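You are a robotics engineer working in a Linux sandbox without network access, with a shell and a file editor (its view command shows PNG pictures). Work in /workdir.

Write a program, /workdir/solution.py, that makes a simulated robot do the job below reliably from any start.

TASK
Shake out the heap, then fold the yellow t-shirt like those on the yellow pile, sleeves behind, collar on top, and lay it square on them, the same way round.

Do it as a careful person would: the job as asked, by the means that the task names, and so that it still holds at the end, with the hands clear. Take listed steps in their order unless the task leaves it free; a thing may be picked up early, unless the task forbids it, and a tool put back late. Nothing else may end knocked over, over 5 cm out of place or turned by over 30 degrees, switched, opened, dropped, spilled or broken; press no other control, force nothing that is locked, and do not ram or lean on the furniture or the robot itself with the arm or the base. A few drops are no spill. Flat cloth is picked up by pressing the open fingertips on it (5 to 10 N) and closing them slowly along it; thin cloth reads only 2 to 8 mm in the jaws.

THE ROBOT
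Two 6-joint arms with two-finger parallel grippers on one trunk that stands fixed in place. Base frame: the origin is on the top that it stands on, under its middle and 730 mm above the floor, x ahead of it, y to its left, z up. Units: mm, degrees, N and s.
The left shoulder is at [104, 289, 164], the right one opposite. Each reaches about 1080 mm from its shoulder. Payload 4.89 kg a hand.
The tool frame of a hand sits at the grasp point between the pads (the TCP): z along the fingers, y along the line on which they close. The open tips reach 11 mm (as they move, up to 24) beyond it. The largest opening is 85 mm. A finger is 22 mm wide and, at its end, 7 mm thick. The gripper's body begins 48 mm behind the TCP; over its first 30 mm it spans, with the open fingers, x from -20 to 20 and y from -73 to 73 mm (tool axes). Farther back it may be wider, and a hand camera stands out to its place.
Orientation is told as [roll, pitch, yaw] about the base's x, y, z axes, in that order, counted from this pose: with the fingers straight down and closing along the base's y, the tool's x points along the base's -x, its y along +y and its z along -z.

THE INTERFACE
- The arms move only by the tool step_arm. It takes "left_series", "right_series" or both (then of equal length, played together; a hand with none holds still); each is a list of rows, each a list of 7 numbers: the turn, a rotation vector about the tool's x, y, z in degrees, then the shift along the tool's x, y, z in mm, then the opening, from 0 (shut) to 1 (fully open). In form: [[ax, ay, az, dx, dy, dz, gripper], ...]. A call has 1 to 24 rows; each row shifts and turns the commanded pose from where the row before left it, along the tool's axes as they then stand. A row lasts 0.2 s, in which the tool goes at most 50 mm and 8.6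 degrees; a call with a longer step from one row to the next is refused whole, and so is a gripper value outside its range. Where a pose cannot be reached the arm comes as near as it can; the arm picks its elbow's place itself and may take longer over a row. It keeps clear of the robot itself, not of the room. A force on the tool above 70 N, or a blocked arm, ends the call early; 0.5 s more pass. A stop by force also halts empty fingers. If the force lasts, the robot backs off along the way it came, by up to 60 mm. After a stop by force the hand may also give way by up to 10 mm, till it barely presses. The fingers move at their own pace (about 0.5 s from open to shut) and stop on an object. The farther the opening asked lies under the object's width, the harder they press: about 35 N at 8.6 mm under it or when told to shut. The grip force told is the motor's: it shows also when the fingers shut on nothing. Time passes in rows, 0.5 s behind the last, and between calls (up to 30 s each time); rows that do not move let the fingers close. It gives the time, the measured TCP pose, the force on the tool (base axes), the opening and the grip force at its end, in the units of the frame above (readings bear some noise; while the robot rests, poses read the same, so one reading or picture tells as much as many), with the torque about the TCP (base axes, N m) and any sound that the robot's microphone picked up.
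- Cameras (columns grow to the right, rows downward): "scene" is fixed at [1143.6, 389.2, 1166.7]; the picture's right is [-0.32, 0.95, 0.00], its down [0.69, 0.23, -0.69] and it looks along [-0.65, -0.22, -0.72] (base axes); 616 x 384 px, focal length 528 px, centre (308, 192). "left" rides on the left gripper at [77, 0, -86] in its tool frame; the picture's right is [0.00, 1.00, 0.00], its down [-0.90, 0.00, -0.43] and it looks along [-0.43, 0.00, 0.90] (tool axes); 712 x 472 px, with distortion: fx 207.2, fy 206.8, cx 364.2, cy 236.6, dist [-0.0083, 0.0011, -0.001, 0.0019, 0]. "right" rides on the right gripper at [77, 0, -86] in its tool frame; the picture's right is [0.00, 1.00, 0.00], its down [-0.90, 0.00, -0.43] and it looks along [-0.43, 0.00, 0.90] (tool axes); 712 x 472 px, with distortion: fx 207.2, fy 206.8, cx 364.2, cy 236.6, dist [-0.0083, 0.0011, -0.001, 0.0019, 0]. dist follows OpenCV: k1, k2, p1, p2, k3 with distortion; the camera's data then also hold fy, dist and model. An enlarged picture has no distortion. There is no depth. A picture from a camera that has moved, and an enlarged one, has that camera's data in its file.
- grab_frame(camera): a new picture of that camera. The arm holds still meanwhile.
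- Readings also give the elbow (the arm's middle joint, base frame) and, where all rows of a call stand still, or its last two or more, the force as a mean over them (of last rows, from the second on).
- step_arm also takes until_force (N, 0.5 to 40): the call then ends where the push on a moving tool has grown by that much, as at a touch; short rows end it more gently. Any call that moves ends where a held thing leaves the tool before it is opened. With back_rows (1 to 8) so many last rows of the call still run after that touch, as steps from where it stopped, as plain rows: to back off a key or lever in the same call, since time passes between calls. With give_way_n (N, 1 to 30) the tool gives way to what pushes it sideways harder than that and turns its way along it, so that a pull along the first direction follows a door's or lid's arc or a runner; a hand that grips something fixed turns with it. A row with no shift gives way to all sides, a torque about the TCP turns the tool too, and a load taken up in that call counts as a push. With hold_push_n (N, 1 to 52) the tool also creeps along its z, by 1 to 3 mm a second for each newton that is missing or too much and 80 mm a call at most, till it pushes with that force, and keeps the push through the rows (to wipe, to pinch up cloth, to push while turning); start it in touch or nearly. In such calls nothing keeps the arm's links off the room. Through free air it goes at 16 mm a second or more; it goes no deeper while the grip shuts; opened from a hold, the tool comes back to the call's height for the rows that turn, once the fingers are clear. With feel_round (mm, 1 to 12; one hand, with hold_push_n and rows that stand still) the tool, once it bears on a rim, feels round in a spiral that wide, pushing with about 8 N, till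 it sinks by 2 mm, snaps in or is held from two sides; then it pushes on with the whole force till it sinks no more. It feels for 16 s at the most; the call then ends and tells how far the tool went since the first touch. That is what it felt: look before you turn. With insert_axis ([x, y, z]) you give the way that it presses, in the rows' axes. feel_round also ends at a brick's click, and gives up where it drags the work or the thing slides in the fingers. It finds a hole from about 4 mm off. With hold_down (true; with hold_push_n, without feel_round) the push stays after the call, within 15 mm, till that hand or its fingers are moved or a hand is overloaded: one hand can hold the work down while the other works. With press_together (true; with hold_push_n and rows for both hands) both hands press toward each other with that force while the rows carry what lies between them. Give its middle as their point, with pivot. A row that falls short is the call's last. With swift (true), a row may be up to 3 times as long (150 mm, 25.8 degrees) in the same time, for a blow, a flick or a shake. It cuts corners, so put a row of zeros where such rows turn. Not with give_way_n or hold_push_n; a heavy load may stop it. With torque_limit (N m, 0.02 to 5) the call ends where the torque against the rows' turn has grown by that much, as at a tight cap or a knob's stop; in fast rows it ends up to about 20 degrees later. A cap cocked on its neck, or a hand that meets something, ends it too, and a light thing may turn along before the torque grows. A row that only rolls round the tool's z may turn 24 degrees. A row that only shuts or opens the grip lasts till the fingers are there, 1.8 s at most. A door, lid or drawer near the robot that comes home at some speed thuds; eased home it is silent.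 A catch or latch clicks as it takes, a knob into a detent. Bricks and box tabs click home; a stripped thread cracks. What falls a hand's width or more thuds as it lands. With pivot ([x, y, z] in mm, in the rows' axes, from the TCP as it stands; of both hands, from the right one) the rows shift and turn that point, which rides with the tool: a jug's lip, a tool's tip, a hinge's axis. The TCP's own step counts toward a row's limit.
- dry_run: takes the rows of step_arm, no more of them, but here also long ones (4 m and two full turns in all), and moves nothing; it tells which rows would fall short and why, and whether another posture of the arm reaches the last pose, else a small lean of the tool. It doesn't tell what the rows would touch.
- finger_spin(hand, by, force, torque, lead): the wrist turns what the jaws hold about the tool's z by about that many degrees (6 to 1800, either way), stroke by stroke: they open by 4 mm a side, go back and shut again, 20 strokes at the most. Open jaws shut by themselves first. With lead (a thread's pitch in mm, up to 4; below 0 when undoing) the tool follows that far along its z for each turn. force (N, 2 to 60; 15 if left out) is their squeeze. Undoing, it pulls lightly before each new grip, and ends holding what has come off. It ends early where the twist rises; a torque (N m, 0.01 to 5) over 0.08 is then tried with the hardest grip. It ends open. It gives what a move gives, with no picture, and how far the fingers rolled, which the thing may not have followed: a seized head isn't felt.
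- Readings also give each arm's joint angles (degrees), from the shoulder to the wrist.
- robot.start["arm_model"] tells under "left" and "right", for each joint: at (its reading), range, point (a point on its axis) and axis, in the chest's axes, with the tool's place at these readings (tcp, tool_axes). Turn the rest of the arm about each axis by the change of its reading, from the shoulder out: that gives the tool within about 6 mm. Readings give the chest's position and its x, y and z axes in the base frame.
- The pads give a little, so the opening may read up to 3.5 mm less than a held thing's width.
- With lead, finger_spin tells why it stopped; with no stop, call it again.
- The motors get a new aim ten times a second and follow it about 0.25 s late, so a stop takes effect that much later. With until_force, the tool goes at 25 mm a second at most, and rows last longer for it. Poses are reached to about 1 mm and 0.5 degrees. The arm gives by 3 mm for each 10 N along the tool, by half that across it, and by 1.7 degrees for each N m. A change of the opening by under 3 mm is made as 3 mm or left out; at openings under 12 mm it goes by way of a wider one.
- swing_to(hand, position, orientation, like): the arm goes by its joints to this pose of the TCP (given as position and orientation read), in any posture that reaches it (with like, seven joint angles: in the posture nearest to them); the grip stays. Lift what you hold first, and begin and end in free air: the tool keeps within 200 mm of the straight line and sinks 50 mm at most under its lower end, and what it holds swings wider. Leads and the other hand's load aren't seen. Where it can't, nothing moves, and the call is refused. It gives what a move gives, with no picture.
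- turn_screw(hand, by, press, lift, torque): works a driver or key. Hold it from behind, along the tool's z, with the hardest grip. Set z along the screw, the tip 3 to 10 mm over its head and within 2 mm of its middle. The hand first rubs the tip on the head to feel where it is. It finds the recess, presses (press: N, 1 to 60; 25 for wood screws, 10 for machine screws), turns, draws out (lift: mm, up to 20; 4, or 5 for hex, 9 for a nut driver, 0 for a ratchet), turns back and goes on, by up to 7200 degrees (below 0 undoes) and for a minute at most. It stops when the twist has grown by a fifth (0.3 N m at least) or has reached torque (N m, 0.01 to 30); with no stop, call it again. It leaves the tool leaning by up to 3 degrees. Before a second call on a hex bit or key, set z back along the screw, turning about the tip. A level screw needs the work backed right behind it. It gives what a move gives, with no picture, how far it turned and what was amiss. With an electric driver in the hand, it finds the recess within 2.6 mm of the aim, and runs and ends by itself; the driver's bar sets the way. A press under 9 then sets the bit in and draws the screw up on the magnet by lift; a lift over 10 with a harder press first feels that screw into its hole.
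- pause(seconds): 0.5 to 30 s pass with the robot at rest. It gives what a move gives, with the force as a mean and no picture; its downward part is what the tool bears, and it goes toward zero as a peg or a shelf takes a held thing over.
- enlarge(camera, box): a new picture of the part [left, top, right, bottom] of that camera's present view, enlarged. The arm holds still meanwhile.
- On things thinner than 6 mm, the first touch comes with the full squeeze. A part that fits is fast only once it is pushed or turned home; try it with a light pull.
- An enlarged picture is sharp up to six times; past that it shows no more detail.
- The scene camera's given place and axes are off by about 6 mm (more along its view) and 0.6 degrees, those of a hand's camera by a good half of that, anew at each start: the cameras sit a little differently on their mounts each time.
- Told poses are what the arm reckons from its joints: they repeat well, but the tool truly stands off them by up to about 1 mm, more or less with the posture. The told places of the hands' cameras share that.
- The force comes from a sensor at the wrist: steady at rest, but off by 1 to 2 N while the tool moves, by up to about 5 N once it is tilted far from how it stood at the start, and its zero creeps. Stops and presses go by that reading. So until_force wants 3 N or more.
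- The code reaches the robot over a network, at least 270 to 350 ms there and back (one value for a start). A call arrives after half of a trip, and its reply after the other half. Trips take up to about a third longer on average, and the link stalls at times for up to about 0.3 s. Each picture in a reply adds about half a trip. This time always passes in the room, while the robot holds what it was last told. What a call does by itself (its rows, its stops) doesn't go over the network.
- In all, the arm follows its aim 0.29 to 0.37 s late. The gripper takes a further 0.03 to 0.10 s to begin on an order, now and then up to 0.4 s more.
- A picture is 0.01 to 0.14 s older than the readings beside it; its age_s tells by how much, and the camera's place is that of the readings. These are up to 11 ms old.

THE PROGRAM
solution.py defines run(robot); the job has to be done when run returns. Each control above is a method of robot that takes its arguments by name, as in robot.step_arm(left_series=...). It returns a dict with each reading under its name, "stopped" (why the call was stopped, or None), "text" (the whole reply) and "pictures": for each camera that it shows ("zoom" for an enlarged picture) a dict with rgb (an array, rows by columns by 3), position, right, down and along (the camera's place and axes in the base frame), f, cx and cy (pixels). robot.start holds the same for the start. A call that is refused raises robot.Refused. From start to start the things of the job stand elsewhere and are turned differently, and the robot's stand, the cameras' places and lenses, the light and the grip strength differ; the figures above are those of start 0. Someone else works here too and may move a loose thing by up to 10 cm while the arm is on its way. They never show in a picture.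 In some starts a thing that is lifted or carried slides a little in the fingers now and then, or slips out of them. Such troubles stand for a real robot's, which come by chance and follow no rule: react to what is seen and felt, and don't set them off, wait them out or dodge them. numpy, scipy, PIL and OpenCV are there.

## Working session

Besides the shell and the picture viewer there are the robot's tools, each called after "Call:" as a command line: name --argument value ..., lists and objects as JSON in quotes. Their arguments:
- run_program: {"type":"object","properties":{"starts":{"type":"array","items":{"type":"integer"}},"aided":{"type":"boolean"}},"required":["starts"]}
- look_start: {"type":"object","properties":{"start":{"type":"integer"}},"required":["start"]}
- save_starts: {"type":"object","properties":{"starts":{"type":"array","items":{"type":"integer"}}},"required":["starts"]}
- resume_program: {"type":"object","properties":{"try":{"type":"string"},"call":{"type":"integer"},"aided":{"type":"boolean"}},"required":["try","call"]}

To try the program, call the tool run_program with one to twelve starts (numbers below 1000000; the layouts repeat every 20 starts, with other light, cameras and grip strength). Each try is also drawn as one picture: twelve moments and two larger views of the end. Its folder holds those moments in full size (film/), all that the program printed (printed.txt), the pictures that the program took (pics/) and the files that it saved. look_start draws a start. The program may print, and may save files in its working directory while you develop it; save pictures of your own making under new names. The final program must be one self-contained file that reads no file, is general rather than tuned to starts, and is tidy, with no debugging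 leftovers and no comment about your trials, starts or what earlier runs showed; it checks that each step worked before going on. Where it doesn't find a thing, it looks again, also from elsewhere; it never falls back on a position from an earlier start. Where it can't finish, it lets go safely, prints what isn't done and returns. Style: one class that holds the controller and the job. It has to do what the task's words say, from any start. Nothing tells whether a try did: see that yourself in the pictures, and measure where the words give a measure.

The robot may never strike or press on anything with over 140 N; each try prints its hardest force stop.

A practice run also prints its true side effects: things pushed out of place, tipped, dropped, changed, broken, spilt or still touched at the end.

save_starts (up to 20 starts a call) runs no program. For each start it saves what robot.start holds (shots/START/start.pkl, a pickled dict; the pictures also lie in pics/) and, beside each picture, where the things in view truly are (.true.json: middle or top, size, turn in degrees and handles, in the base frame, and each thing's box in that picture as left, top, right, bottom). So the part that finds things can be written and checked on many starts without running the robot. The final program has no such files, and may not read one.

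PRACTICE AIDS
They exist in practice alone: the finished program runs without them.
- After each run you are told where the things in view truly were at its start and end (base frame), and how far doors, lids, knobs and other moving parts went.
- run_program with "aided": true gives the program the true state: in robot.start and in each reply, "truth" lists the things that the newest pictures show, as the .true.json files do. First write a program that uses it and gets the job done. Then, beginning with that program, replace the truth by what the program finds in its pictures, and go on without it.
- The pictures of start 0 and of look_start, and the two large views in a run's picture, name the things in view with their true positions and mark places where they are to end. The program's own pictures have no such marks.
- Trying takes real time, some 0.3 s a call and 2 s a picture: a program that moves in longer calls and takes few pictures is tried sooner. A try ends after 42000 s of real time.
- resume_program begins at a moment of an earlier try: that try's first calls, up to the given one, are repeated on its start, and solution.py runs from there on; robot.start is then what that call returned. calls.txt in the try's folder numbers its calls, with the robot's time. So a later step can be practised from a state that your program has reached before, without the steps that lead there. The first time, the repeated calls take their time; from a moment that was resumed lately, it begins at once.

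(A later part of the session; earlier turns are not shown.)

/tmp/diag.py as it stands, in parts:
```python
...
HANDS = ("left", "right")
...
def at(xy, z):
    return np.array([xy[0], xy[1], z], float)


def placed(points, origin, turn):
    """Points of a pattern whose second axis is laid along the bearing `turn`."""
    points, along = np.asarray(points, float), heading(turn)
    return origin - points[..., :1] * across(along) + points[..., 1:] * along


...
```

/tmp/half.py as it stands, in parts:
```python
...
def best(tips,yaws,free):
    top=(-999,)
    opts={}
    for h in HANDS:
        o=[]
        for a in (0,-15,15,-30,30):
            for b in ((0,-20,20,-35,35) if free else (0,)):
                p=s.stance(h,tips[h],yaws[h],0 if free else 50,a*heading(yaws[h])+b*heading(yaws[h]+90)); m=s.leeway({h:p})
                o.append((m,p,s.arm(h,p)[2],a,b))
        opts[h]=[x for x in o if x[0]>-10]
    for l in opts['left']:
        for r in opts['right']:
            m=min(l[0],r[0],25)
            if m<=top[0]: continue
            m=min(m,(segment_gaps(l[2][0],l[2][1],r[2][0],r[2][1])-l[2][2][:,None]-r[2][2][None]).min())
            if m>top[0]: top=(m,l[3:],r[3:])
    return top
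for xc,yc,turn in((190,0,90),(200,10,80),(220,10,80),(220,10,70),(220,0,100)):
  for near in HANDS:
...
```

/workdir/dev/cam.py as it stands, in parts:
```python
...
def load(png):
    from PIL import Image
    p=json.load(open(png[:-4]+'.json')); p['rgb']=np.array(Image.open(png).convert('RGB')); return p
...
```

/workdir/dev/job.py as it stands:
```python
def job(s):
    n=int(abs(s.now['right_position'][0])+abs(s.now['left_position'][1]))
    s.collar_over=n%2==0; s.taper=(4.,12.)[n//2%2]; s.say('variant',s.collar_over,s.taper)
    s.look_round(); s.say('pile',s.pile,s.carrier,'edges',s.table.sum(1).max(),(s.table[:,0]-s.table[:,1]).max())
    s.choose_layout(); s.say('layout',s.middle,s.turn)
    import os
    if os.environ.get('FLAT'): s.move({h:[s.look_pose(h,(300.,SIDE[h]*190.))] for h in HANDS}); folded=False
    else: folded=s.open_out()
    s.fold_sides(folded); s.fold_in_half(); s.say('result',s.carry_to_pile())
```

```bash
cd /workdir; grep -h "^pile" runs/01[12]_*/log.txt | sort -u | cut -c1-70; grep -h -i pile runs/006_*/*.txt | head -14 | cut -c1-150; python3 - <<'E'
src=open('/tmp/half.py').read().split('for xc,yc,turn')[0].replace("(0,-15,15,-30,30)","(0,-15,15,-30,30,-45,45)").replace("(0,-20,20,-35,35)","(0,-20,20,-35,35,-50,50)")
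exec(src)
for pile in((-456,-297),(-336,-177),(-380,-148),(-500,-260),(-480,-310)):
  for near in HANDS:
    res=[]
    for yl in(0,180):
      for yr in (0,180):
        turn=-45; yaws={'left':turn-90+yl,'right':turn-90+yr}; out=[]
        for v,z,free in((-80,65,0),(0,190,1),(130,280,1)):
            tips={h:at(placed((-78 if h==near else 78,v),np.array(pile),turn),z) for h in HANDS}
            out.append(best(tips,yaws,free))
        res.append((min(o[0] for o in out),yl,yr,[(round(o[0]),*o[1:]) for o in out]))
    res.sort(key=lambda r:-r[0]); print(pile,'mast side:',near,round(res[0][0]),*res[0][1:])
E
python3 - <<'E'
import json,glob,numpy as np
for n in range(20):
    for c in('scene','left','right'):
        t=json.load(open(f'/workdir/shots/{n}/pics/000_{c}.true.json'))
        for x in t['things']:
            if x['name']!='yellow band t-shirt': print(n,c,x['name'],x.get('centre'),x.get('size'))
E
```

```text
pile ([-336,-176],-41,[200,225]) right edges 776 672
pile ([-336,-177],-41,[201,226]) right edges 776 672
pile ([-381,-147],-51,[198,222]) right edges 772 608
pile ([-382,-147],-51,[198,223]) right edges 772 608
pile ([-419,-183],-45,[196,223]) right edges 704 608
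pile ([-419,-183],-45,[196,223]) right edges 704 612
pile ([-455,-294],-44,[203,227]) right edges 568 676
pile ([-456,-294],-45,[202,226]) right edges 568 676
pile ([-456,-296],-45,[199,223]) right edges 564 664
pile ([-456,-297],-44,[203,225]) right edges 560 676
pile ([-456,-298],-45,[202,226]) right edges 560 676
(-456, -297) mast side: left 25 0 0 [(25, (15, 0), (-15, 0)), (25, (0, 20), (0, -20)), (25, (0, 20), (45, -50))]
(-456, -297) mast side: right -50 0 0 [(-50, (15, 0), (45, 0)), (25, (30, 20), (0, -50)), (25, (30, 20), (0, -50))]
(-336, -177) mast side: left 25 0 0 [(25, (15, 0), (-15, 0)), (25, (0, 0), (0, -35)), (25, (15, -50), (0, 0))]
(-336, -177) mast side: right -30 0 180 [(-30, (-15, 0), (-30, 0)), (25, (0, 0), (0, 50)), (25, (0, 20), (0, 35))]
(-380, -148) mast side: left 25 0 0 [(25, (15, 0), (-15, 0)), (25, (0, 0), (0, -35)), (25, (0, 20), (0, -20))]
(-380, -148) mast side: right -3 0 0 [(-3, (0, 0), (45, 0)), (25, (0, 0), (0, -50)), (25, (0, 20), (0, -35))]
(-500, -260) mast side: left 25 0 0 [(25, (15, 0), (-15, 0)), (25, (0, 20), (0, -20)), (25, (0, 20), (30, -50))]
(-500, -260) mast side: right -52 0 0 [(-52, (15, 0), (45, 0)), (25, (30, 20), (0, -50)), (25, (30, 20), (0, -50))]
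(-480, -310) mast side: left 25 0 0 [(25, (15, 0), (-15, 0)), (25, (0, 20), (30, -50)), (25, (15, 20), (45, -50))]
(-480, -310) mast side: right -56 0 0 [(-56, (45, 0), (-45, 0)), (25, (30, 20), (0, -50)), (25, (45, 35), (15, -50))]
```

```bash
cd /workdir; tail -n 14 runs/012_start3/log.txt | cut -c1-190; grep -n "match" runs/012_start5/log.txt; sed -n 1,12p runs/012_start2/calls.txt | cut -c1-200; cat runs/012_start2/printed.txt | head
```

```text
[1175|80.4] pinch_free_sleeve   l[380,60,405,0] F0 g85.2/0
    truth [[211,-226,85],[382,-56,16],[244,263,10],[404,-32,2],[241,195,2]] open 0.45 top 109
    view 5 pinch_free_sleeve
    match (4,[188,-252],102,0.06)
[1230|83.7] pinch_free_sleeve   l[393,-37,4,53] F1 g50.3/0
[1295|86.5] pinch_free_sleeve PINCH  l[375,-23,4,53] F8 g4.1/32
    print False
[1330|88.0] open_out   l[373,-21,121,75] F1 g4.1/33
[1376|90.1] spread   l[437,127,468,75] F1 g4.1/33 r[439,-128,470,50] F1 g3.2/33
[1429|93.0] spread  SHORT stopped in row 2 (left hand): the force on the tool changed by as much as was asked; the c l[438,169,468,75] F2 g4.1/33 r[440,-170,470,50] F2 g3.2/33
[1479|95.7] lay   l[602,40,545,75] F3 g3.6/33 r[520,-261,471,75] F1 g2.7/33
[1570|100.2] lay   l[71,179,77,75] F1 g3.6/33 r[58,-136,48,75] F0 g2.7/33
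   path lay -7 left mast {l:[80,178,20,75,-2,21,0] r:[65,-138,20,75,-5,-1,0]}
STOPPED a way is not clear
1 2.5 s step_arm
2 2.8 s grab_frame
3 3.3 s grab_frame
4 6.6 s step_arm
5 6.9 s grab_frame
6 7.4 s grab_frame
7 9.2 s step_arm
8 9.5 s grab_frame
9 12.0 s step_arm
10 15.3 s step_arm
11 17.7 s step_arm
12 18.0 s grab_frame
```

```bash
cd /workdir/dev; ls -la . src; wc -l src/*; cat build.sh; cat ed.py; cat src/1_head.py
```

```text
.:
total 92
drwxr-xr-x 4 agent agent  4096 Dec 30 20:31 .
drwxr-xr-x 7 agent agent  4096 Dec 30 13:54 ..
drwxr-xr-x 2 agent agent  4096 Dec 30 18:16 __pycache__
-rw-r--r-- 1 agent agent  3405 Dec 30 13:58 base.py
-rw-r--r-- 1 agent agent    72 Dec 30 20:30 build.sh
-rw-r--r-- 1 agent agent  1596 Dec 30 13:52 cam.py
-rw-r--r-- 1 agent agent  9690 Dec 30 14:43 core.py
-rw-r--r-- 1 agent agent   709 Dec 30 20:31 ed.py
-rw-r--r-- 1 agent agent  5997 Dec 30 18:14 exp.py
-rw-r--r-- 1 agent agent 10763 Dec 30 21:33 fake.py
-rw-r--r-- 1 agent agent   577 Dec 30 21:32 job.py
-rw-r--r-- 1 agent agent  1047 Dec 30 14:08 mont.py
-rw-r--r-- 1 agent agent   109 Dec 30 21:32 shape.py
drwxr-xr-x 2 agent agent  4096 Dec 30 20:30 src
-rw-r--r-- 1 agent agent  1098 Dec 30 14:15 t1.py
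-rw-r--r-- 1 agent agent   709 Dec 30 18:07 t2.py
-rw-r--r-- 1 agent agent   656 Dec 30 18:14 views.py
-rw-r--r-- 1 agent agent  3886 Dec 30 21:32 wrap.py

src:
total 72
drwxr-xr-x 2 agent agent  4096 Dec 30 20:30 .
drwxr-xr-x 4 agent agent  4096 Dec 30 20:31 ..
-rw-r--r-- 1 agent agent  4918 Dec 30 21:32 1_head.py
-rw-r--r-- 1 agent agent 12506 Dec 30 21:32 2_motion.py
-rw-r--r-- 1 agent agent  6018 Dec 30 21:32 3_sight.py
-rw-r--r-- 1 agent agent  4849 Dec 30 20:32 4_survey.py
-rw-r--r-- 1 agent agent  9341 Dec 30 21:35 5_open.py
-rw-r--r-- 1 agent agent  9004 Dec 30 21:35 6_fold.py
  143 src/1_head.py
  218 src/2_motion.py
  103 src/3_sight.py
   80 src/4_survey.py
  140 src/5_open.py
  131 src/6_fold.py
  815 total
cd /workdir; cat dev/src/[1-9]*.py dev/wrap.py dev/job.py > solution.py
import glob
def rep(a,b,cnt=1):
    hits=[f for f in glob.glob('/workdir/dev/src/*.py')+['/workdir/dev/wrap.py','/workdir/dev/job.py'] if a in open(f).read()]
    assert hits,('missing',a[:60])
    n=sum(open(f).read().count(a) for f in hits); assert cnt==0 or n==cnt,(n,a[:60])
    for f in hits: s=open(f).read(); open(f,'w').write(s.replace(a,b))
def method(name,text):
    import re
    for f in glob.glob('/workdir/dev/src/*.py'):
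        s=open(f).read(); m=re.search(r'(    @staticmethod\n)?    def '+name+r'\(.*?(?=^    def |^    @|^    # ----|^\S|\Z)',s,re.S|re.M)
        if m: open(f,'w').write(s[:m.start()]+(text.strip('\n')+'\n\n' if text else '')+s[m.end():]); return
    raise Exception(name)
"""Shakes out a yellow t-shirt, folds it like those on the pile and lays it on them.

A hand's pose is seven numbers: the point where its shut fingertips meet (x, y, z), its yaw,
the lean of its fingers (towards x and y, in degrees) and the gap of its jaws.
"""
import itertools

import cv2
import numpy as np
from scipy.spatial.transform import Rotation as Rot

HANDS = ("left", "right")
SIDE = {"left": 1.0, "right": -1.0}
OTHER = {"left": "right", "right": "left"}
UP = np.array([0.0, 0.0, 1.0])
TOOL_DOWN = np.diag([-1.0, 1.0, -1.0])
FULL_GAP = 85.0
TIP = 24.0
PINCH_GAP = 50.0

# The shirt lying flat: across from its middle line, and along from its middle towards the collar.
HALF_LENGTH = 222.0
HALF_WIDTH = 170.0
RIGHT_HALF = np.array([(53, 0), (146, -48), (260, -126), (208, -213), (HALF_WIDTH, -205), (HALF_WIDTH, -2 * HALF_LENGTH)]) + (0, HALF_LENGTH)
SHIRT = np.vstack([[(0, HALF_LENGTH - 10)], RIGHT_HALF, RIGHT_HALF[::-1] * (-1, 1)])
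PILE_HEIGHT = 50.0
PRINT_AT = np.array([0.0, HALF_LENGTH - 152.0])

# Plan views of the table share one grid.
CELL = 4.0
EXTENT = 900.0
GRID = np.stack(np.meshgrid(*[np.arange(-EXTENT, EXTENT, CELL)] * 2, indexing="ij"), -1)


class Setback(Exception):
    """A step did not work."""


def unit(v):
    v = np.asarray(v, float)
    return v / max(np.linalg.norm(v), 1e-9)


def heading(deg):
    return np.array([np.cos(np.radians(deg)), np.sin(np.radians(deg))])


def bearing(v):
    return float(np.degrees(np.arctan2(v[1], v[0])))


def wrap(deg):
    return (deg + 180.0) % 360.0 - 180.0


def across(v):
    return np.array([-v[1], v[0]])


def at(xy, z):
    return np.array([xy[0], xy[1], z], float)


def placed(points, origin, turn):
    """Points of a pattern whose second axis is laid along the bearing `turn`."""
    points, along = np.asarray(points, float), heading(turn)
    return origin - points[..., :1] * across(along) + points[..., 1:] * along


def attitude(yaw, lean):
    tilt = Rot.from_rotvec([lean[1], -lean[0], 0.0], degrees=True)
    return (tilt * Rot.from_euler("z", yaw, degrees=True)).as_matrix() @ TOOL_DOWN


def tool_frame(pose):
    axes = attitude(pose[3], pose[4:6])
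    return pose[:3] - TIP * axes[:, 2], axes


def shifted(pose, by=(0.0, 0.0), up=0.0, gap=None):
    return np.array([*(pose[:3] + at(by, up)), *pose[3:6], pose[6] if gap is None else gap])


def segment_gaps(a, b, c, d):
    """Distances between all segments a-b and all segments c-d."""
    u, v, w = (b - a)[:, None], (d - c)[None], a[:, None] - c[None]
    uu, vv, uv = (u * u).sum(-1) + 1e-9, (v * v).sum(-1) + 1e-9, (u * v).sum(-1)
    uw, vw = (u * w).sum(-1), (v * w).sum(-1)
    s = np.clip((uv * vw - vv * uw) / (uu * vv - uv * uv + 1e-6), 0, 1)
    t = np.clip((uv * s + vw) / vv, 0, 1)
    s = np.clip((uv * t - uw) / uu, 0, 1)
    return np.linalg.norm(w + s[..., None] * u - t[..., None] * v, axis=-1)


def creased(polygon, point, normal):
    """The two layers of a polygon whose part beyond a line is folded over that line."""
    layers = []
    for sign in (-1.0, 1.0):
        depth, kept = sign * (polygon - point) @ normal, []
        for p, q, a, b in zip(polygon, np.roll(polygon, -1, 0), depth, np.roll(depth, -1)):
            if a >= 0:
                kept.append(p)
            if a * b < 0:
                kept.append(p + (q - p) * a / (a - b))
        kept = np.array(kept)
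        layers.append(kept - 2 * np.maximum((kept - point) @ normal, 0)[:, None] * normal)
    return layers


def stamp(polygons, corner=(-EXTENT, -EXTENT), shape=GRID.shape[:2]):
    """Polygons drawn into a grid that begins at `corner`."""
    image = np.zeros(shape, np.uint8)
    for polygon in polygons:
        cv2.fillPoly(image, [np.round((polygon - corner)[:, ::-1] * 16 / CELL).astype(np.int32)], 1, shift=4)
    return image


def cell_of(xy):
    return np.clip(np.round((np.asarray(xy) + EXTENT) / CELL).astype(int), 0, len(GRID) - 1)


def patches(mask):
    """The connected parts of a mask, largest first, without specks."""
    mask = cv2.morphologyEx(mask.astype(np.uint8), cv2.MORPH_OPEN, np.ones((3, 3), np.uint8))
    _, labels, stats, _ = cv2.connectedComponentsWithStats(mask)
    return [labels == 1 + k for k in np.argsort(-stats[1:, 4]) if stats[1 + k, 4] * CELL ** 2 > 2500]


def filled(mask):
    contours, _ = cv2.findContours(mask.astype(np.uint8), cv2.RETR_EXTERNAL, cv2.CHAIN_APPROX_SIMPLE)
    return cv2.drawContours(np.zeros(mask.shape, np.uint8), contours, -1, 1, -1) > 0


def outline_box(points):
    """Middle, bearing and size (along that bearing, across it) of the rectangle that a patch fills best."""
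    def box(angle):
        axes = np.array([heading(angle), heading(angle + 90.0)])
        low, high = np.percentile(points @ axes.T, [3, 97], axis=0)
        return (low + high) / 2 @ axes, angle, (high - low) / 0.94

    return min(map(box, np.arange(0.0, 90.0, 1.0)), key=lambda found: found[2].prod())
```

```bash
cd /workdir/dev; cat src/2_motion.py src/3_sight.py
```

```text
class ShirtFolder:
    def __init__(self, robot):
        self.robot = robot
        self.now = robot.start
        self.base = {h: np.array(robot.start["arm_model"][h]["point"][0][:2], float) for h in HANDS}
        self.pose = {h: self.read_pose(h, self.now[h + "_finger_gap"] if self.now[h + "_finger_gap"] > 20 else 0.0) for h in HANDS}
        self.table = None
        self.pile = None
        self.carrier = None

    # ---- the arms' geometry

    def read_pose(self, hand, gap):
        axes = Rot.from_euler("xyz", self.now[hand + "_orientation"], degrees=True).as_matrix() @ TOOL_DOWN
        lean = unit(axes[:2, 2]) * np.degrees(np.arccos(np.clip(-axes[2, 2], -1, 1)))
        yaw = bearing((attitude(0.0, lean) @ TOOL_DOWN).T @ axes @ TOOL_DOWN[:, 0])
        return self.stance(hand, np.array(self.now[hand + "_position"]) + TIP * axes[:, 2], yaw, min(gap, FULL_GAP), lean)

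    def stance(self, hand, tip, yaw, gap=0.0, lean=None):
        """A pose, by default leaning so that the wrist keeps off the arm's foot and the mast, and within reach."""
        out = tip[:2] - self.base[hand]
        radius = np.linalg.norm(out)
        if lean is None:
            lean = unit(out) * (np.interp(np.hypot(radius, tip[2] + 100), [730, 900], [0, 50]) - np.interp(radius, [200, 330], [32, 0]))
            lean = lean - unit(tip[:2]) * np.interp(np.linalg.norm(tip[:2]), [110, 190], [25, 0])
        middle = -SIDE[hand] * (wrap(-SIDE[hand] * bearing(out) - 60.0) + 60.0 - np.degrees(np.arcsin(134.0 / max(radius, 270.0))))
        return np.array([*tip, middle + wrap(yaw - middle), *lean, gap], float)

    def arm(self, hand, pose):
        """Joint angles, spare reach and link capsules (ends, ends, radii) of an arm at a pose."""
        flip = np.array([1.0, -SIDE[hand], 1.0])
        tcp, axes = tool_frame(pose)
        tcp, x, y, z = tcp * flip, axes[:, 0] * flip, axes[:, 1] * flip, axes[:, 2] * flip
        foot = at(self.base[hand], 164.0) * flip
        wrist = tcp - 242.0 * z
        radius = np.linalg.norm((wrist - foot)[:2])
        q1 = wrap(bearing(wrist - foot) - np.degrees(np.arcsin(min(1.0, 134.0 / radius))))
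        e = at(heading(q1), 0.0)
        n = at(across(e), 0.0)
        axis = unit(np.cross(z, n))
        knuckle = wrist - 100.0 * axis
        out, rise = (knuckle - foot) @ e, knuckle[2] - foot[2]
        span = np.hypot(out, rise)
        q3 = np.arccos(np.clip((span ** 2 - 425.0 ** 2 - 392.0 ** 2) / (2 * 425.0 * 392.0), -1, 1))
        q2 = np.arctan2(out, rise) - np.arctan2(392.0 * np.sin(q3), 425.0 + 392.0 * np.cos(q3))
        q4 = (np.degrees(q2 + q3 - np.arctan2(axis @ e, axis[2])) + 166.0) % 360.0 - 76.0
        q5 = np.degrees(np.arccos(np.clip(-z @ n, -1, 1)))
        q6, about = -np.degrees(np.arctan2(np.cross(axis, x) @ z, -axis @ x)), q1 + SIDE[hand] * pose[3]
        q = np.array([q1, np.degrees(q2), np.degrees(q3), q4, q5, about + wrap(q6 - about)])
        elbow = foot + 425.0 * (np.sin(q2) * e + np.cos(q2) * UP)
        links = [
            (foot - 164.0 * UP, foot + 10.0 * UP, 75.0),
            (foot, foot + 150.0 * n, 62.0),
            (foot + 138.0 * n, elbow + 138.0 * n, 55.0),
            (elbow + 150.0 * n, elbow, 62.0),
            (elbow + 7.0 * n, knuckle - 127.0 * n, 45.0),
            (knuckle - 140.0 * n, knuckle, 45.0),
            (knuckle - 15.0 * axis, wrist, 45.0),
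            (wrist - 15.0 * z, tcp - 110.0 * z, 45.0),
            (tcp - 65.0 * z - 50.0 * y, tcp - 65.0 * z + 50.0 * y, 25.0),
            (tcp - 100.0 * z + 75.0 * x, tcp - 150.0 * z + 90.0 * x, 24.0),
            (tcp - 50.0 * z, tcp, 20.0),
        ]
        ends = [np.array([link[i] for link in links]) * flip for i in (0, 1)]
        return q, min(815.0 - span, radius - 140.0), (*ends, np.array([link[2] for link in links]))

    def margins(self, poses):
        """How far (mm) these poses keep from the reach, the joints' ends, the mast, the table and the arms."""
        low, high = np.array([-170, -95, 2, -66, 15, -175]), np.array([170, 112, 164, 273, 165, 175])
        mast = (np.array([[0, 0, 0], [0, 0, 0], [-85, 10, 95.0]]), np.array([[0, 0, 1300], [0, 0, 70], [55, 10, 95.0]]), np.array([22, 50, 36.0]))

        def gaps(a, b):
            return segment_gaps(a[0], a[1], b[0], b[1]) - a[2][:, None] - b[2][None]

        found, bodies = {}, []
        for hand, pose in poses.items():
            q, spare, body = self.arm(hand, pose)
            own = gaps(body, body)
            found[hand + " reach"] = spare + 15.0
            found[hand + " joints"] = 10.0 + 3.0 * min((q - low).min(), (high - q).min())
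            found[hand + " mast"] = gaps(body, mast).min()
            found[hand + " arm"] = min(own[5:, :3].min() - 25.0, own[7:, 3:5].min() + 10.0)
            found[hand + " table"] = (np.minimum(body[0], body[1])[:, 2] - body[2])[2:10].min() + 10.0
            bodies.append(body)
        if len(bodies) == 2:
            found["both arms"] = gaps(*bodies).min()
        return found

    def leeway(self, poses):
        return min(self.margins(poses).values())

    def steps(self, paths, far, turn):
        """The poses along paths that are played together, in steps of at most `far` mm and `turn` degrees."""
        here = dict(self.pose)
        for i in range(max(map(len, paths.values()))):
            goal = {h: path[min(i, len(path) - 1)] for h, path in paths.items()}
            change = [goal[h] - here[h] for h in paths]
            spin = [np.hypot(d[3], np.linalg.norm(d[4:6])) + 0.3 * min(abs(d[3]), np.linalg.norm(d[4:6])) for d in change]
            count = int(max(max((np.linalg.norm(d[:3]) + 0.42 * np.linalg.norm(d[4:6])) / far, s / turn) for d, s in zip(change, spin))) + 1
            for k in range(1, count + 1):
                yield {**here, **{h: shifted(here[h] + d * k / count, gap=goal[h][6]) for h, d in zip(paths, change)}}
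            here.update(goal)

    def path_leeway(self, paths):
        return min(self.leeway(poses) for poses in self.steps(paths, 70.0, 25.0))

    # ---- motion

    def holds(self, hand):
        return self.pose[hand][6] == 0 and self.now[hand + "_finger_gap"] > 0.8

    def play(self, paths, pace=48.0, **options):
        """Runs the hands along their paths at `pace` mm a row; tells whether they got to the end."""
        turn = 8.2 if pace < 50 else 24.0
        if pace > 50:
            options["swift"] = True
        steps = list(self.steps(paths, pace, turn))
        for first in range(0, len(steps), 24):
            rows = {h + "_series": [] for h in paths}
            for poses in steps[first:first + 24]:
                for h in paths:
                    (p, axes), (q, new) = tool_frame(self.pose[h]), tool_frame(poses[h])
                    spin = Rot.from_matrix(axes.T @ new).as_rotvec(degrees=True)
                    rows[h + "_series"].append([float(v) for v in (*spin, *(axes.T @ (q - p)), poses[h][6] / FULL_GAP)])
                    self.pose[h] = poses[h]
            self.now = self.robot.step_arm(**rows, **options)
            told = {h: self.read_pose(h, self.pose[h][6]) for h in paths}
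            arrived = not self.now["stopped"] and all(np.linalg.norm((told[h] - self.pose[h])[:3]) < 12 for h in paths)
            if not arrived or "hold_push_n" in options:
                self.pose.update(told)
            if self.now["stopped"] or not (arrived or "hold_push_n" in options):
                return False
        return True

    def move(self, paths, pace=140.0):
        """Like play, for paths that have to be clear and to be run to their end with all that is held."""
        if self.path_leeway(paths) < -5:
            raise Setback("a way is not clear")
        holding = [h for h in paths if self.holds(h) and all(pose[6] == 0 for pose in paths[h])]
        arrived = self.play(paths, pace)
        if not all(map(self.holds, holding)):
            raise Setback("the cloth slipped out of the fingers")
        if not arrived:
            raise Setback("a hand did not arrive")

    def carried(self, hand, tips, turn=0.0):
        """A path through these fingertip points with shut jaws."""
        path = [self.stance(hand, np.asarray(tip, float), 0.0) for tip in tips]
        for i, pose in enumerate(path):
            pose[3] = self.pose[hand][3] + turn * (i + 1) / len(path)
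        return path

    def rest_pose(self, hand, swing=0.0):
        """A pose beside the table, `swing` degrees farther round to the arm's own side."""
        tip = at(self.base[hand] + 370.0 * heading(SIDE[hand] * swing), 330.0)
        return self.stance(hand, tip, SIDE[hand] * (swing - 10.0), FULL_GAP)

    def make_room(self, hand, poses):
        """Swings the idle arm aside as far as the working hand needs at these poses."""
        idle, swings = OTHER[hand], [0.0, 45.0, 90.0, 115.0]
        room = [min(12.0, *(self.margins({hand: pose, idle: self.rest_pose(idle, swing)})["both arms"] for pose in poses)) for swing in swings]
        self.move({idle: [self.rest_pose(idle, swing) for swing in swings[:int(np.argmax(room)) + 1]]})

    def to_look(self, hands, x=270.0):
        """Paths that bring the hands' cameras over the front of the table."""
        paths = {}
        for h in hands:
            aside = SIDE[h] * bearing(self.pose[h][:2] - self.base[h])
            paths[h] = [self.rest_pose(h, swing) for swing in (75.0, 30.0) if 170 > aside > swing + 20] + [self.look_pose(h, (x, SIDE[h] * 190.0))]
        return paths

    def look_pose(self, hand, xy, height=590.0, yaw=None):
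        """A pose that puts the hand's camera over a point, with the fingers well out of the view."""
        yaw = 0.0 if yaw is None else yaw
        lean = -4.0 * heading(yaw)
        return self.stance(hand, at(xy, height) + attitude(yaw, lean) @ (-77.0, 0.0, 86.0 + TIP), yaw, FULL_GAP, lean)

    def pinch_poses(self, hand, spot, outward, height):
        """Both ways round of standing open over an edge, the inner fingertip on `spot`."""
        poses = []
        for yaw in (bearing(outward) - 90.0, bearing(outward) + 90.0):
            options = [self.stance(hand, at(spot + outward * PINCH_GAP / 2, height + abs(lean) / 6.0), yaw, PINCH_GAP, lean * heading(yaw)) for lean in (0, -12, 12, -22, 22, -32, 32)]
            poses.append(max(options, key=lambda pose: min(self.leeway({hand: pose}), 14.0)))
        return poses

    def pinch(self, edges, then=(), height=5.0, alone=False):
        """Pinches up edges of cloth, given for each hand as (spot of the inner fingertip, outward direction).

        The wrists are turned so that they can go on to the fingertip points and turns in `then`.
        """
        if min(self.on_table(spot + out * outward) for spot, outward in edges.values() for out in (0.0, PINCH_GAP)) < 12:
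            raise Setback("the cloth lies too near the table's edge")
        best = None
        for choice in itertools.product(*[self.pinch_poses(h, *edge, height) for h, edge in edges.items()]):
            poses = dict(zip(edges, choice))
            room = self.path_leeway({h: [shifted(pose, up=110), pose] for h, pose in poses.items()})
            for later in then:
                ahead = {h: self.stance(h, tip, 0.0) for h, (tip, _) in later.items()}
                for h, (_, turn) in later.items():
                    ahead[h][3] = poses.get(h, self.pose[h])[3] + turn
                room = min(room, self.leeway(ahead if alone else {**self.pose, **ahead}))
            score = min(room, 16.0) - 0.02 * sum(abs(pose[3] - self.pose[h][3]) for h, pose in poses.items())
            if best is None or score > best[0]:
                best = (score, poses)
        poses = best[1]
        self.move({h: [shifted(pose, up=up) for up in (110, 50, 18, 4, 0)] for h, pose in poses.items()})
        gaps = [PINCH_GAP] * 4 + list(np.arange(PINCH_GAP - 11, 5, -11)) + [0.0]
        paths = {}
        for h, (_, outward) in edges.items():
            paths[h] = [shifted(poses[h], outward * (gap - PINCH_GAP) / 2, gap=gap) for gap in gaps]
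        self.play(paths, hold_push_n=7.0)
        return all(map(self.holds, edges))

    def let_go(self, onward):
        """Opens the jaws and rises, brushing each cloth's end over in the given direction."""
        moves = ((8, 0, 20), (16, 1, 36), (24, 3, PINCH_GAP), (45, 8, PINCH_GAP), (55, 45, PINCH_GAP), (55, 110, PINCH_GAP))
        return {h: [shifted(self.pose[h], np.asarray(d) * by, up + 1.5 * i, gap) for i, (by, up, gap) in enumerate(moves, 1)] for h, d in onward.items()}

    # ---- pictures

    def picture(self, camera):
        self.now = self.robot.grab_frame(camera=camera)
        return self.now["pictures"][camera]

    @staticmethod
    def plan_view(picture, height):
        """Hue, saturation and brightness of a hand's picture on the level `height`; black where the hand hides it."""
        rays = np.dstack([GRID, np.full(GRID.shape[:2], height)]).astype(np.float32) - np.float32(picture["position"])
        right, down, depth = (rays @ np.float32(picture[axis]) for axis in ("right", "down", "along"))
        x, y = right / np.maximum(depth, 1.0), down / np.maximum(depth, 1.0)
        hidden = (depth < 1.0) | (np.abs(x) > 2) | (np.abs(y) > 2) | ((y > 0.13) & (np.abs(x) < 0.36 + 1.45 * y))
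        x, y = np.where(hidden, 0, x), np.where(hidden, 0, y)
        k1, k2, p1, p2, k3 = (float(k) for k in picture["dist"])
        r = x * x + y * y
        gain = 1 + r * (k1 + r * (k2 + r * k3))
        u = picture["f"] * (x * gain + 2 * p1 * x * y + p2 * (r + 2 * x * x)) + picture["cx"]
        v = picture["fy"] * (y * gain + p1 * (r + 2 * y * y) + 2 * p2 * x * y) + picture["cy"]
        rgb = cv2.remap(np.asarray(picture["rgb"], np.float32) / 255.0, np.float32(np.where(hidden, -9, u)), np.float32(v), cv2.INTER_LINEAR)
        return cv2.cvtColor(rgb, cv2.COLOR_RGB2HSV)

    @staticmethod
    def colours(hsv):
        """Where a plan view shows yellow cloth, and where the table's top."""
        hue, saturation, value = cv2.split(hsv)
        yellow = (hue > 32.5) & (hue < 62) & (saturation > 0.47) & (value > 0.12)
        green = (hue > 55) & (hue < 160) & (saturation > 0.1) & (saturation <= 0.47) & (value > 0.1)
        return yellow, green

    def on_table(self, xy):
        """How far a point lies inside the table's edge."""
        return cv2.pointPolygonTest(self.table.astype(np.float32), (float(xy[0]), float(xy[1])), True)

    def look(self, hands, height=3.0):
        """The shirt in plan: 1 on it, -1 on the bare table, 0 where unseen; and the plan views."""
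        views = [self.plan_view(self.picture(h), height) for h in hands]
        votes = sum(yellow.astype(int) - green for yellow, green in map(self.colours, views))
        top = stamp([self.table]) > 0
        near = cv2.dilate(np.uint8(top), np.ones((31, 31), np.uint8)) > 0
        off_pile = np.linalg.norm(GRID - self.pile[0], axis=-1) > 200
        parts = [part for part in patches((votes > 0) & near & off_pile) if (part & top).sum() * CELL ** 2 > 4000]
        if not parts:
            raise Setback("the shirt is not in view")
        seen = np.where(top, -1.0, 0.0) * (votes < 0)
        seen[filled(parts[0]) & (votes >= 0)] = 1.0
        return seen.astype(np.float32), views

    def match(self, seen, shapes, turns, origin=None):
        """The shape (a list of polygons), place and turn that cover the seen cloth best, and the share that is amiss."""
        low = np.clip(cell_of(GRID[seen > 0].mean(0)) - 125, 0, len(GRID) - 250)
        window = np.s_[low[0]:low[0] + 250, low[1]:low[1] + 250]
        worth = np.where(seen == 0, np.float32(-0.05), seen)[window]

        def best_place(k, turn):
            polygons = [placed(polygon, np.zeros(2), turn) for polygon in shapes[k]]
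            corner = np.vstack(polygons).min(0)
            size = tuple((np.ptp(np.vstack(polygons), axis=0) / CELL + 2).astype(int))
            score = cv2.matchTemplate(worth, np.float32(stamp(polygons, corner, size)), cv2.TM_CCORR)
            places = GRID[window][:score.shape[0], :score.shape[1]] - corner
            if origin is not None:
                score = score - 0.04 * ((places - origin) ** 2).sum(-1)
            return score.max(), k, turn, places.reshape(-1, 2)[score.argmax()]

        _, k, turn, _ = max((best_place(k, turn) for k in range(len(shapes)) for turn in turns), key=lambda found: found[0])
        _, k, turn, place = max((best_place(k, turn + by) for by in np.arange(-4.5, 5, 1.5)), key=lambda found: found[0])
        cover = stamp([placed(polygon, place, turn) for polygon in shapes[k]]) > 0
        return k, place, turn, float(((seen > 0) & ~cover | (seen < 0) & cover).sum() / (seen > 0).sum())

    @staticmethod
    def local_shift(seen, polygons, point):
        """How far the outline round a point lies from that of the polygons, and the share that is amiss even so."""
        i, j = cell_of(point)
        window = np.s_[i - 18:i + 19, j - 18:j + 19]
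        model = np.float32((2.0 * stamp(polygons) - 1)[window] * (np.linalg.norm(GRID[window] - point, axis=-1) < 72))
        around = seen[i - 28:i + 29, j - 28:j + 29]
        wrong = (cv2.matchTemplate(np.abs(around), np.abs(model), cv2.TM_CCORR) - cv2.matchTemplate(around, model, cv2.TM_CCORR)) / 2
        shifts = GRID[:21, :21] - GRID[10, 10]
        k = (wrong + 0.015 * (shifts ** 2).sum(-1)).argmin()
        return shifts.reshape(-1, 2)[k], float(wrong.ravel()[k] / np.abs(model).sum())

    def print_mask(self, views, cloth):
        """Where the dark disc with its orange middle shows on the cloth."""
        found = np.zeros(cloth.shape, bool)
        for hsv in views:
            yellow, green = self.colours(hsv)
            if (yellow & cloth).any():
                hue, value = hsv[..., 0], hsv[..., 2] / np.median(hsv[..., 2][yellow & cloth])
                found |= cloth & ~green & (value > 0.05) & ((value < 0.6) | (hue < 28))
        return found

    def shows_print(self, seen, views, disc):
        return (self.print_mask(views, seen > 0) & (np.linalg.norm(GRID - disc, axis=-1) < 65)).sum() * CELL ** 2 > 1800

    @staticmethod
    def farthest_tip(seen, direction):
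        """The cloth's outermost end in a direction, and the way that it points."""
        cloth = GRID[seen > 0]
        reach = cloth @ direction
        tip = cloth[np.argmax(reach)]
        tip = cloth[(reach > reach.max() - 5) & (np.linalg.norm(cloth - tip, axis=1) < 40)].mean(0)
        return tip, unit(tip - cloth[np.linalg.norm(cloth - tip, axis=1) < 55].mean(0))
```

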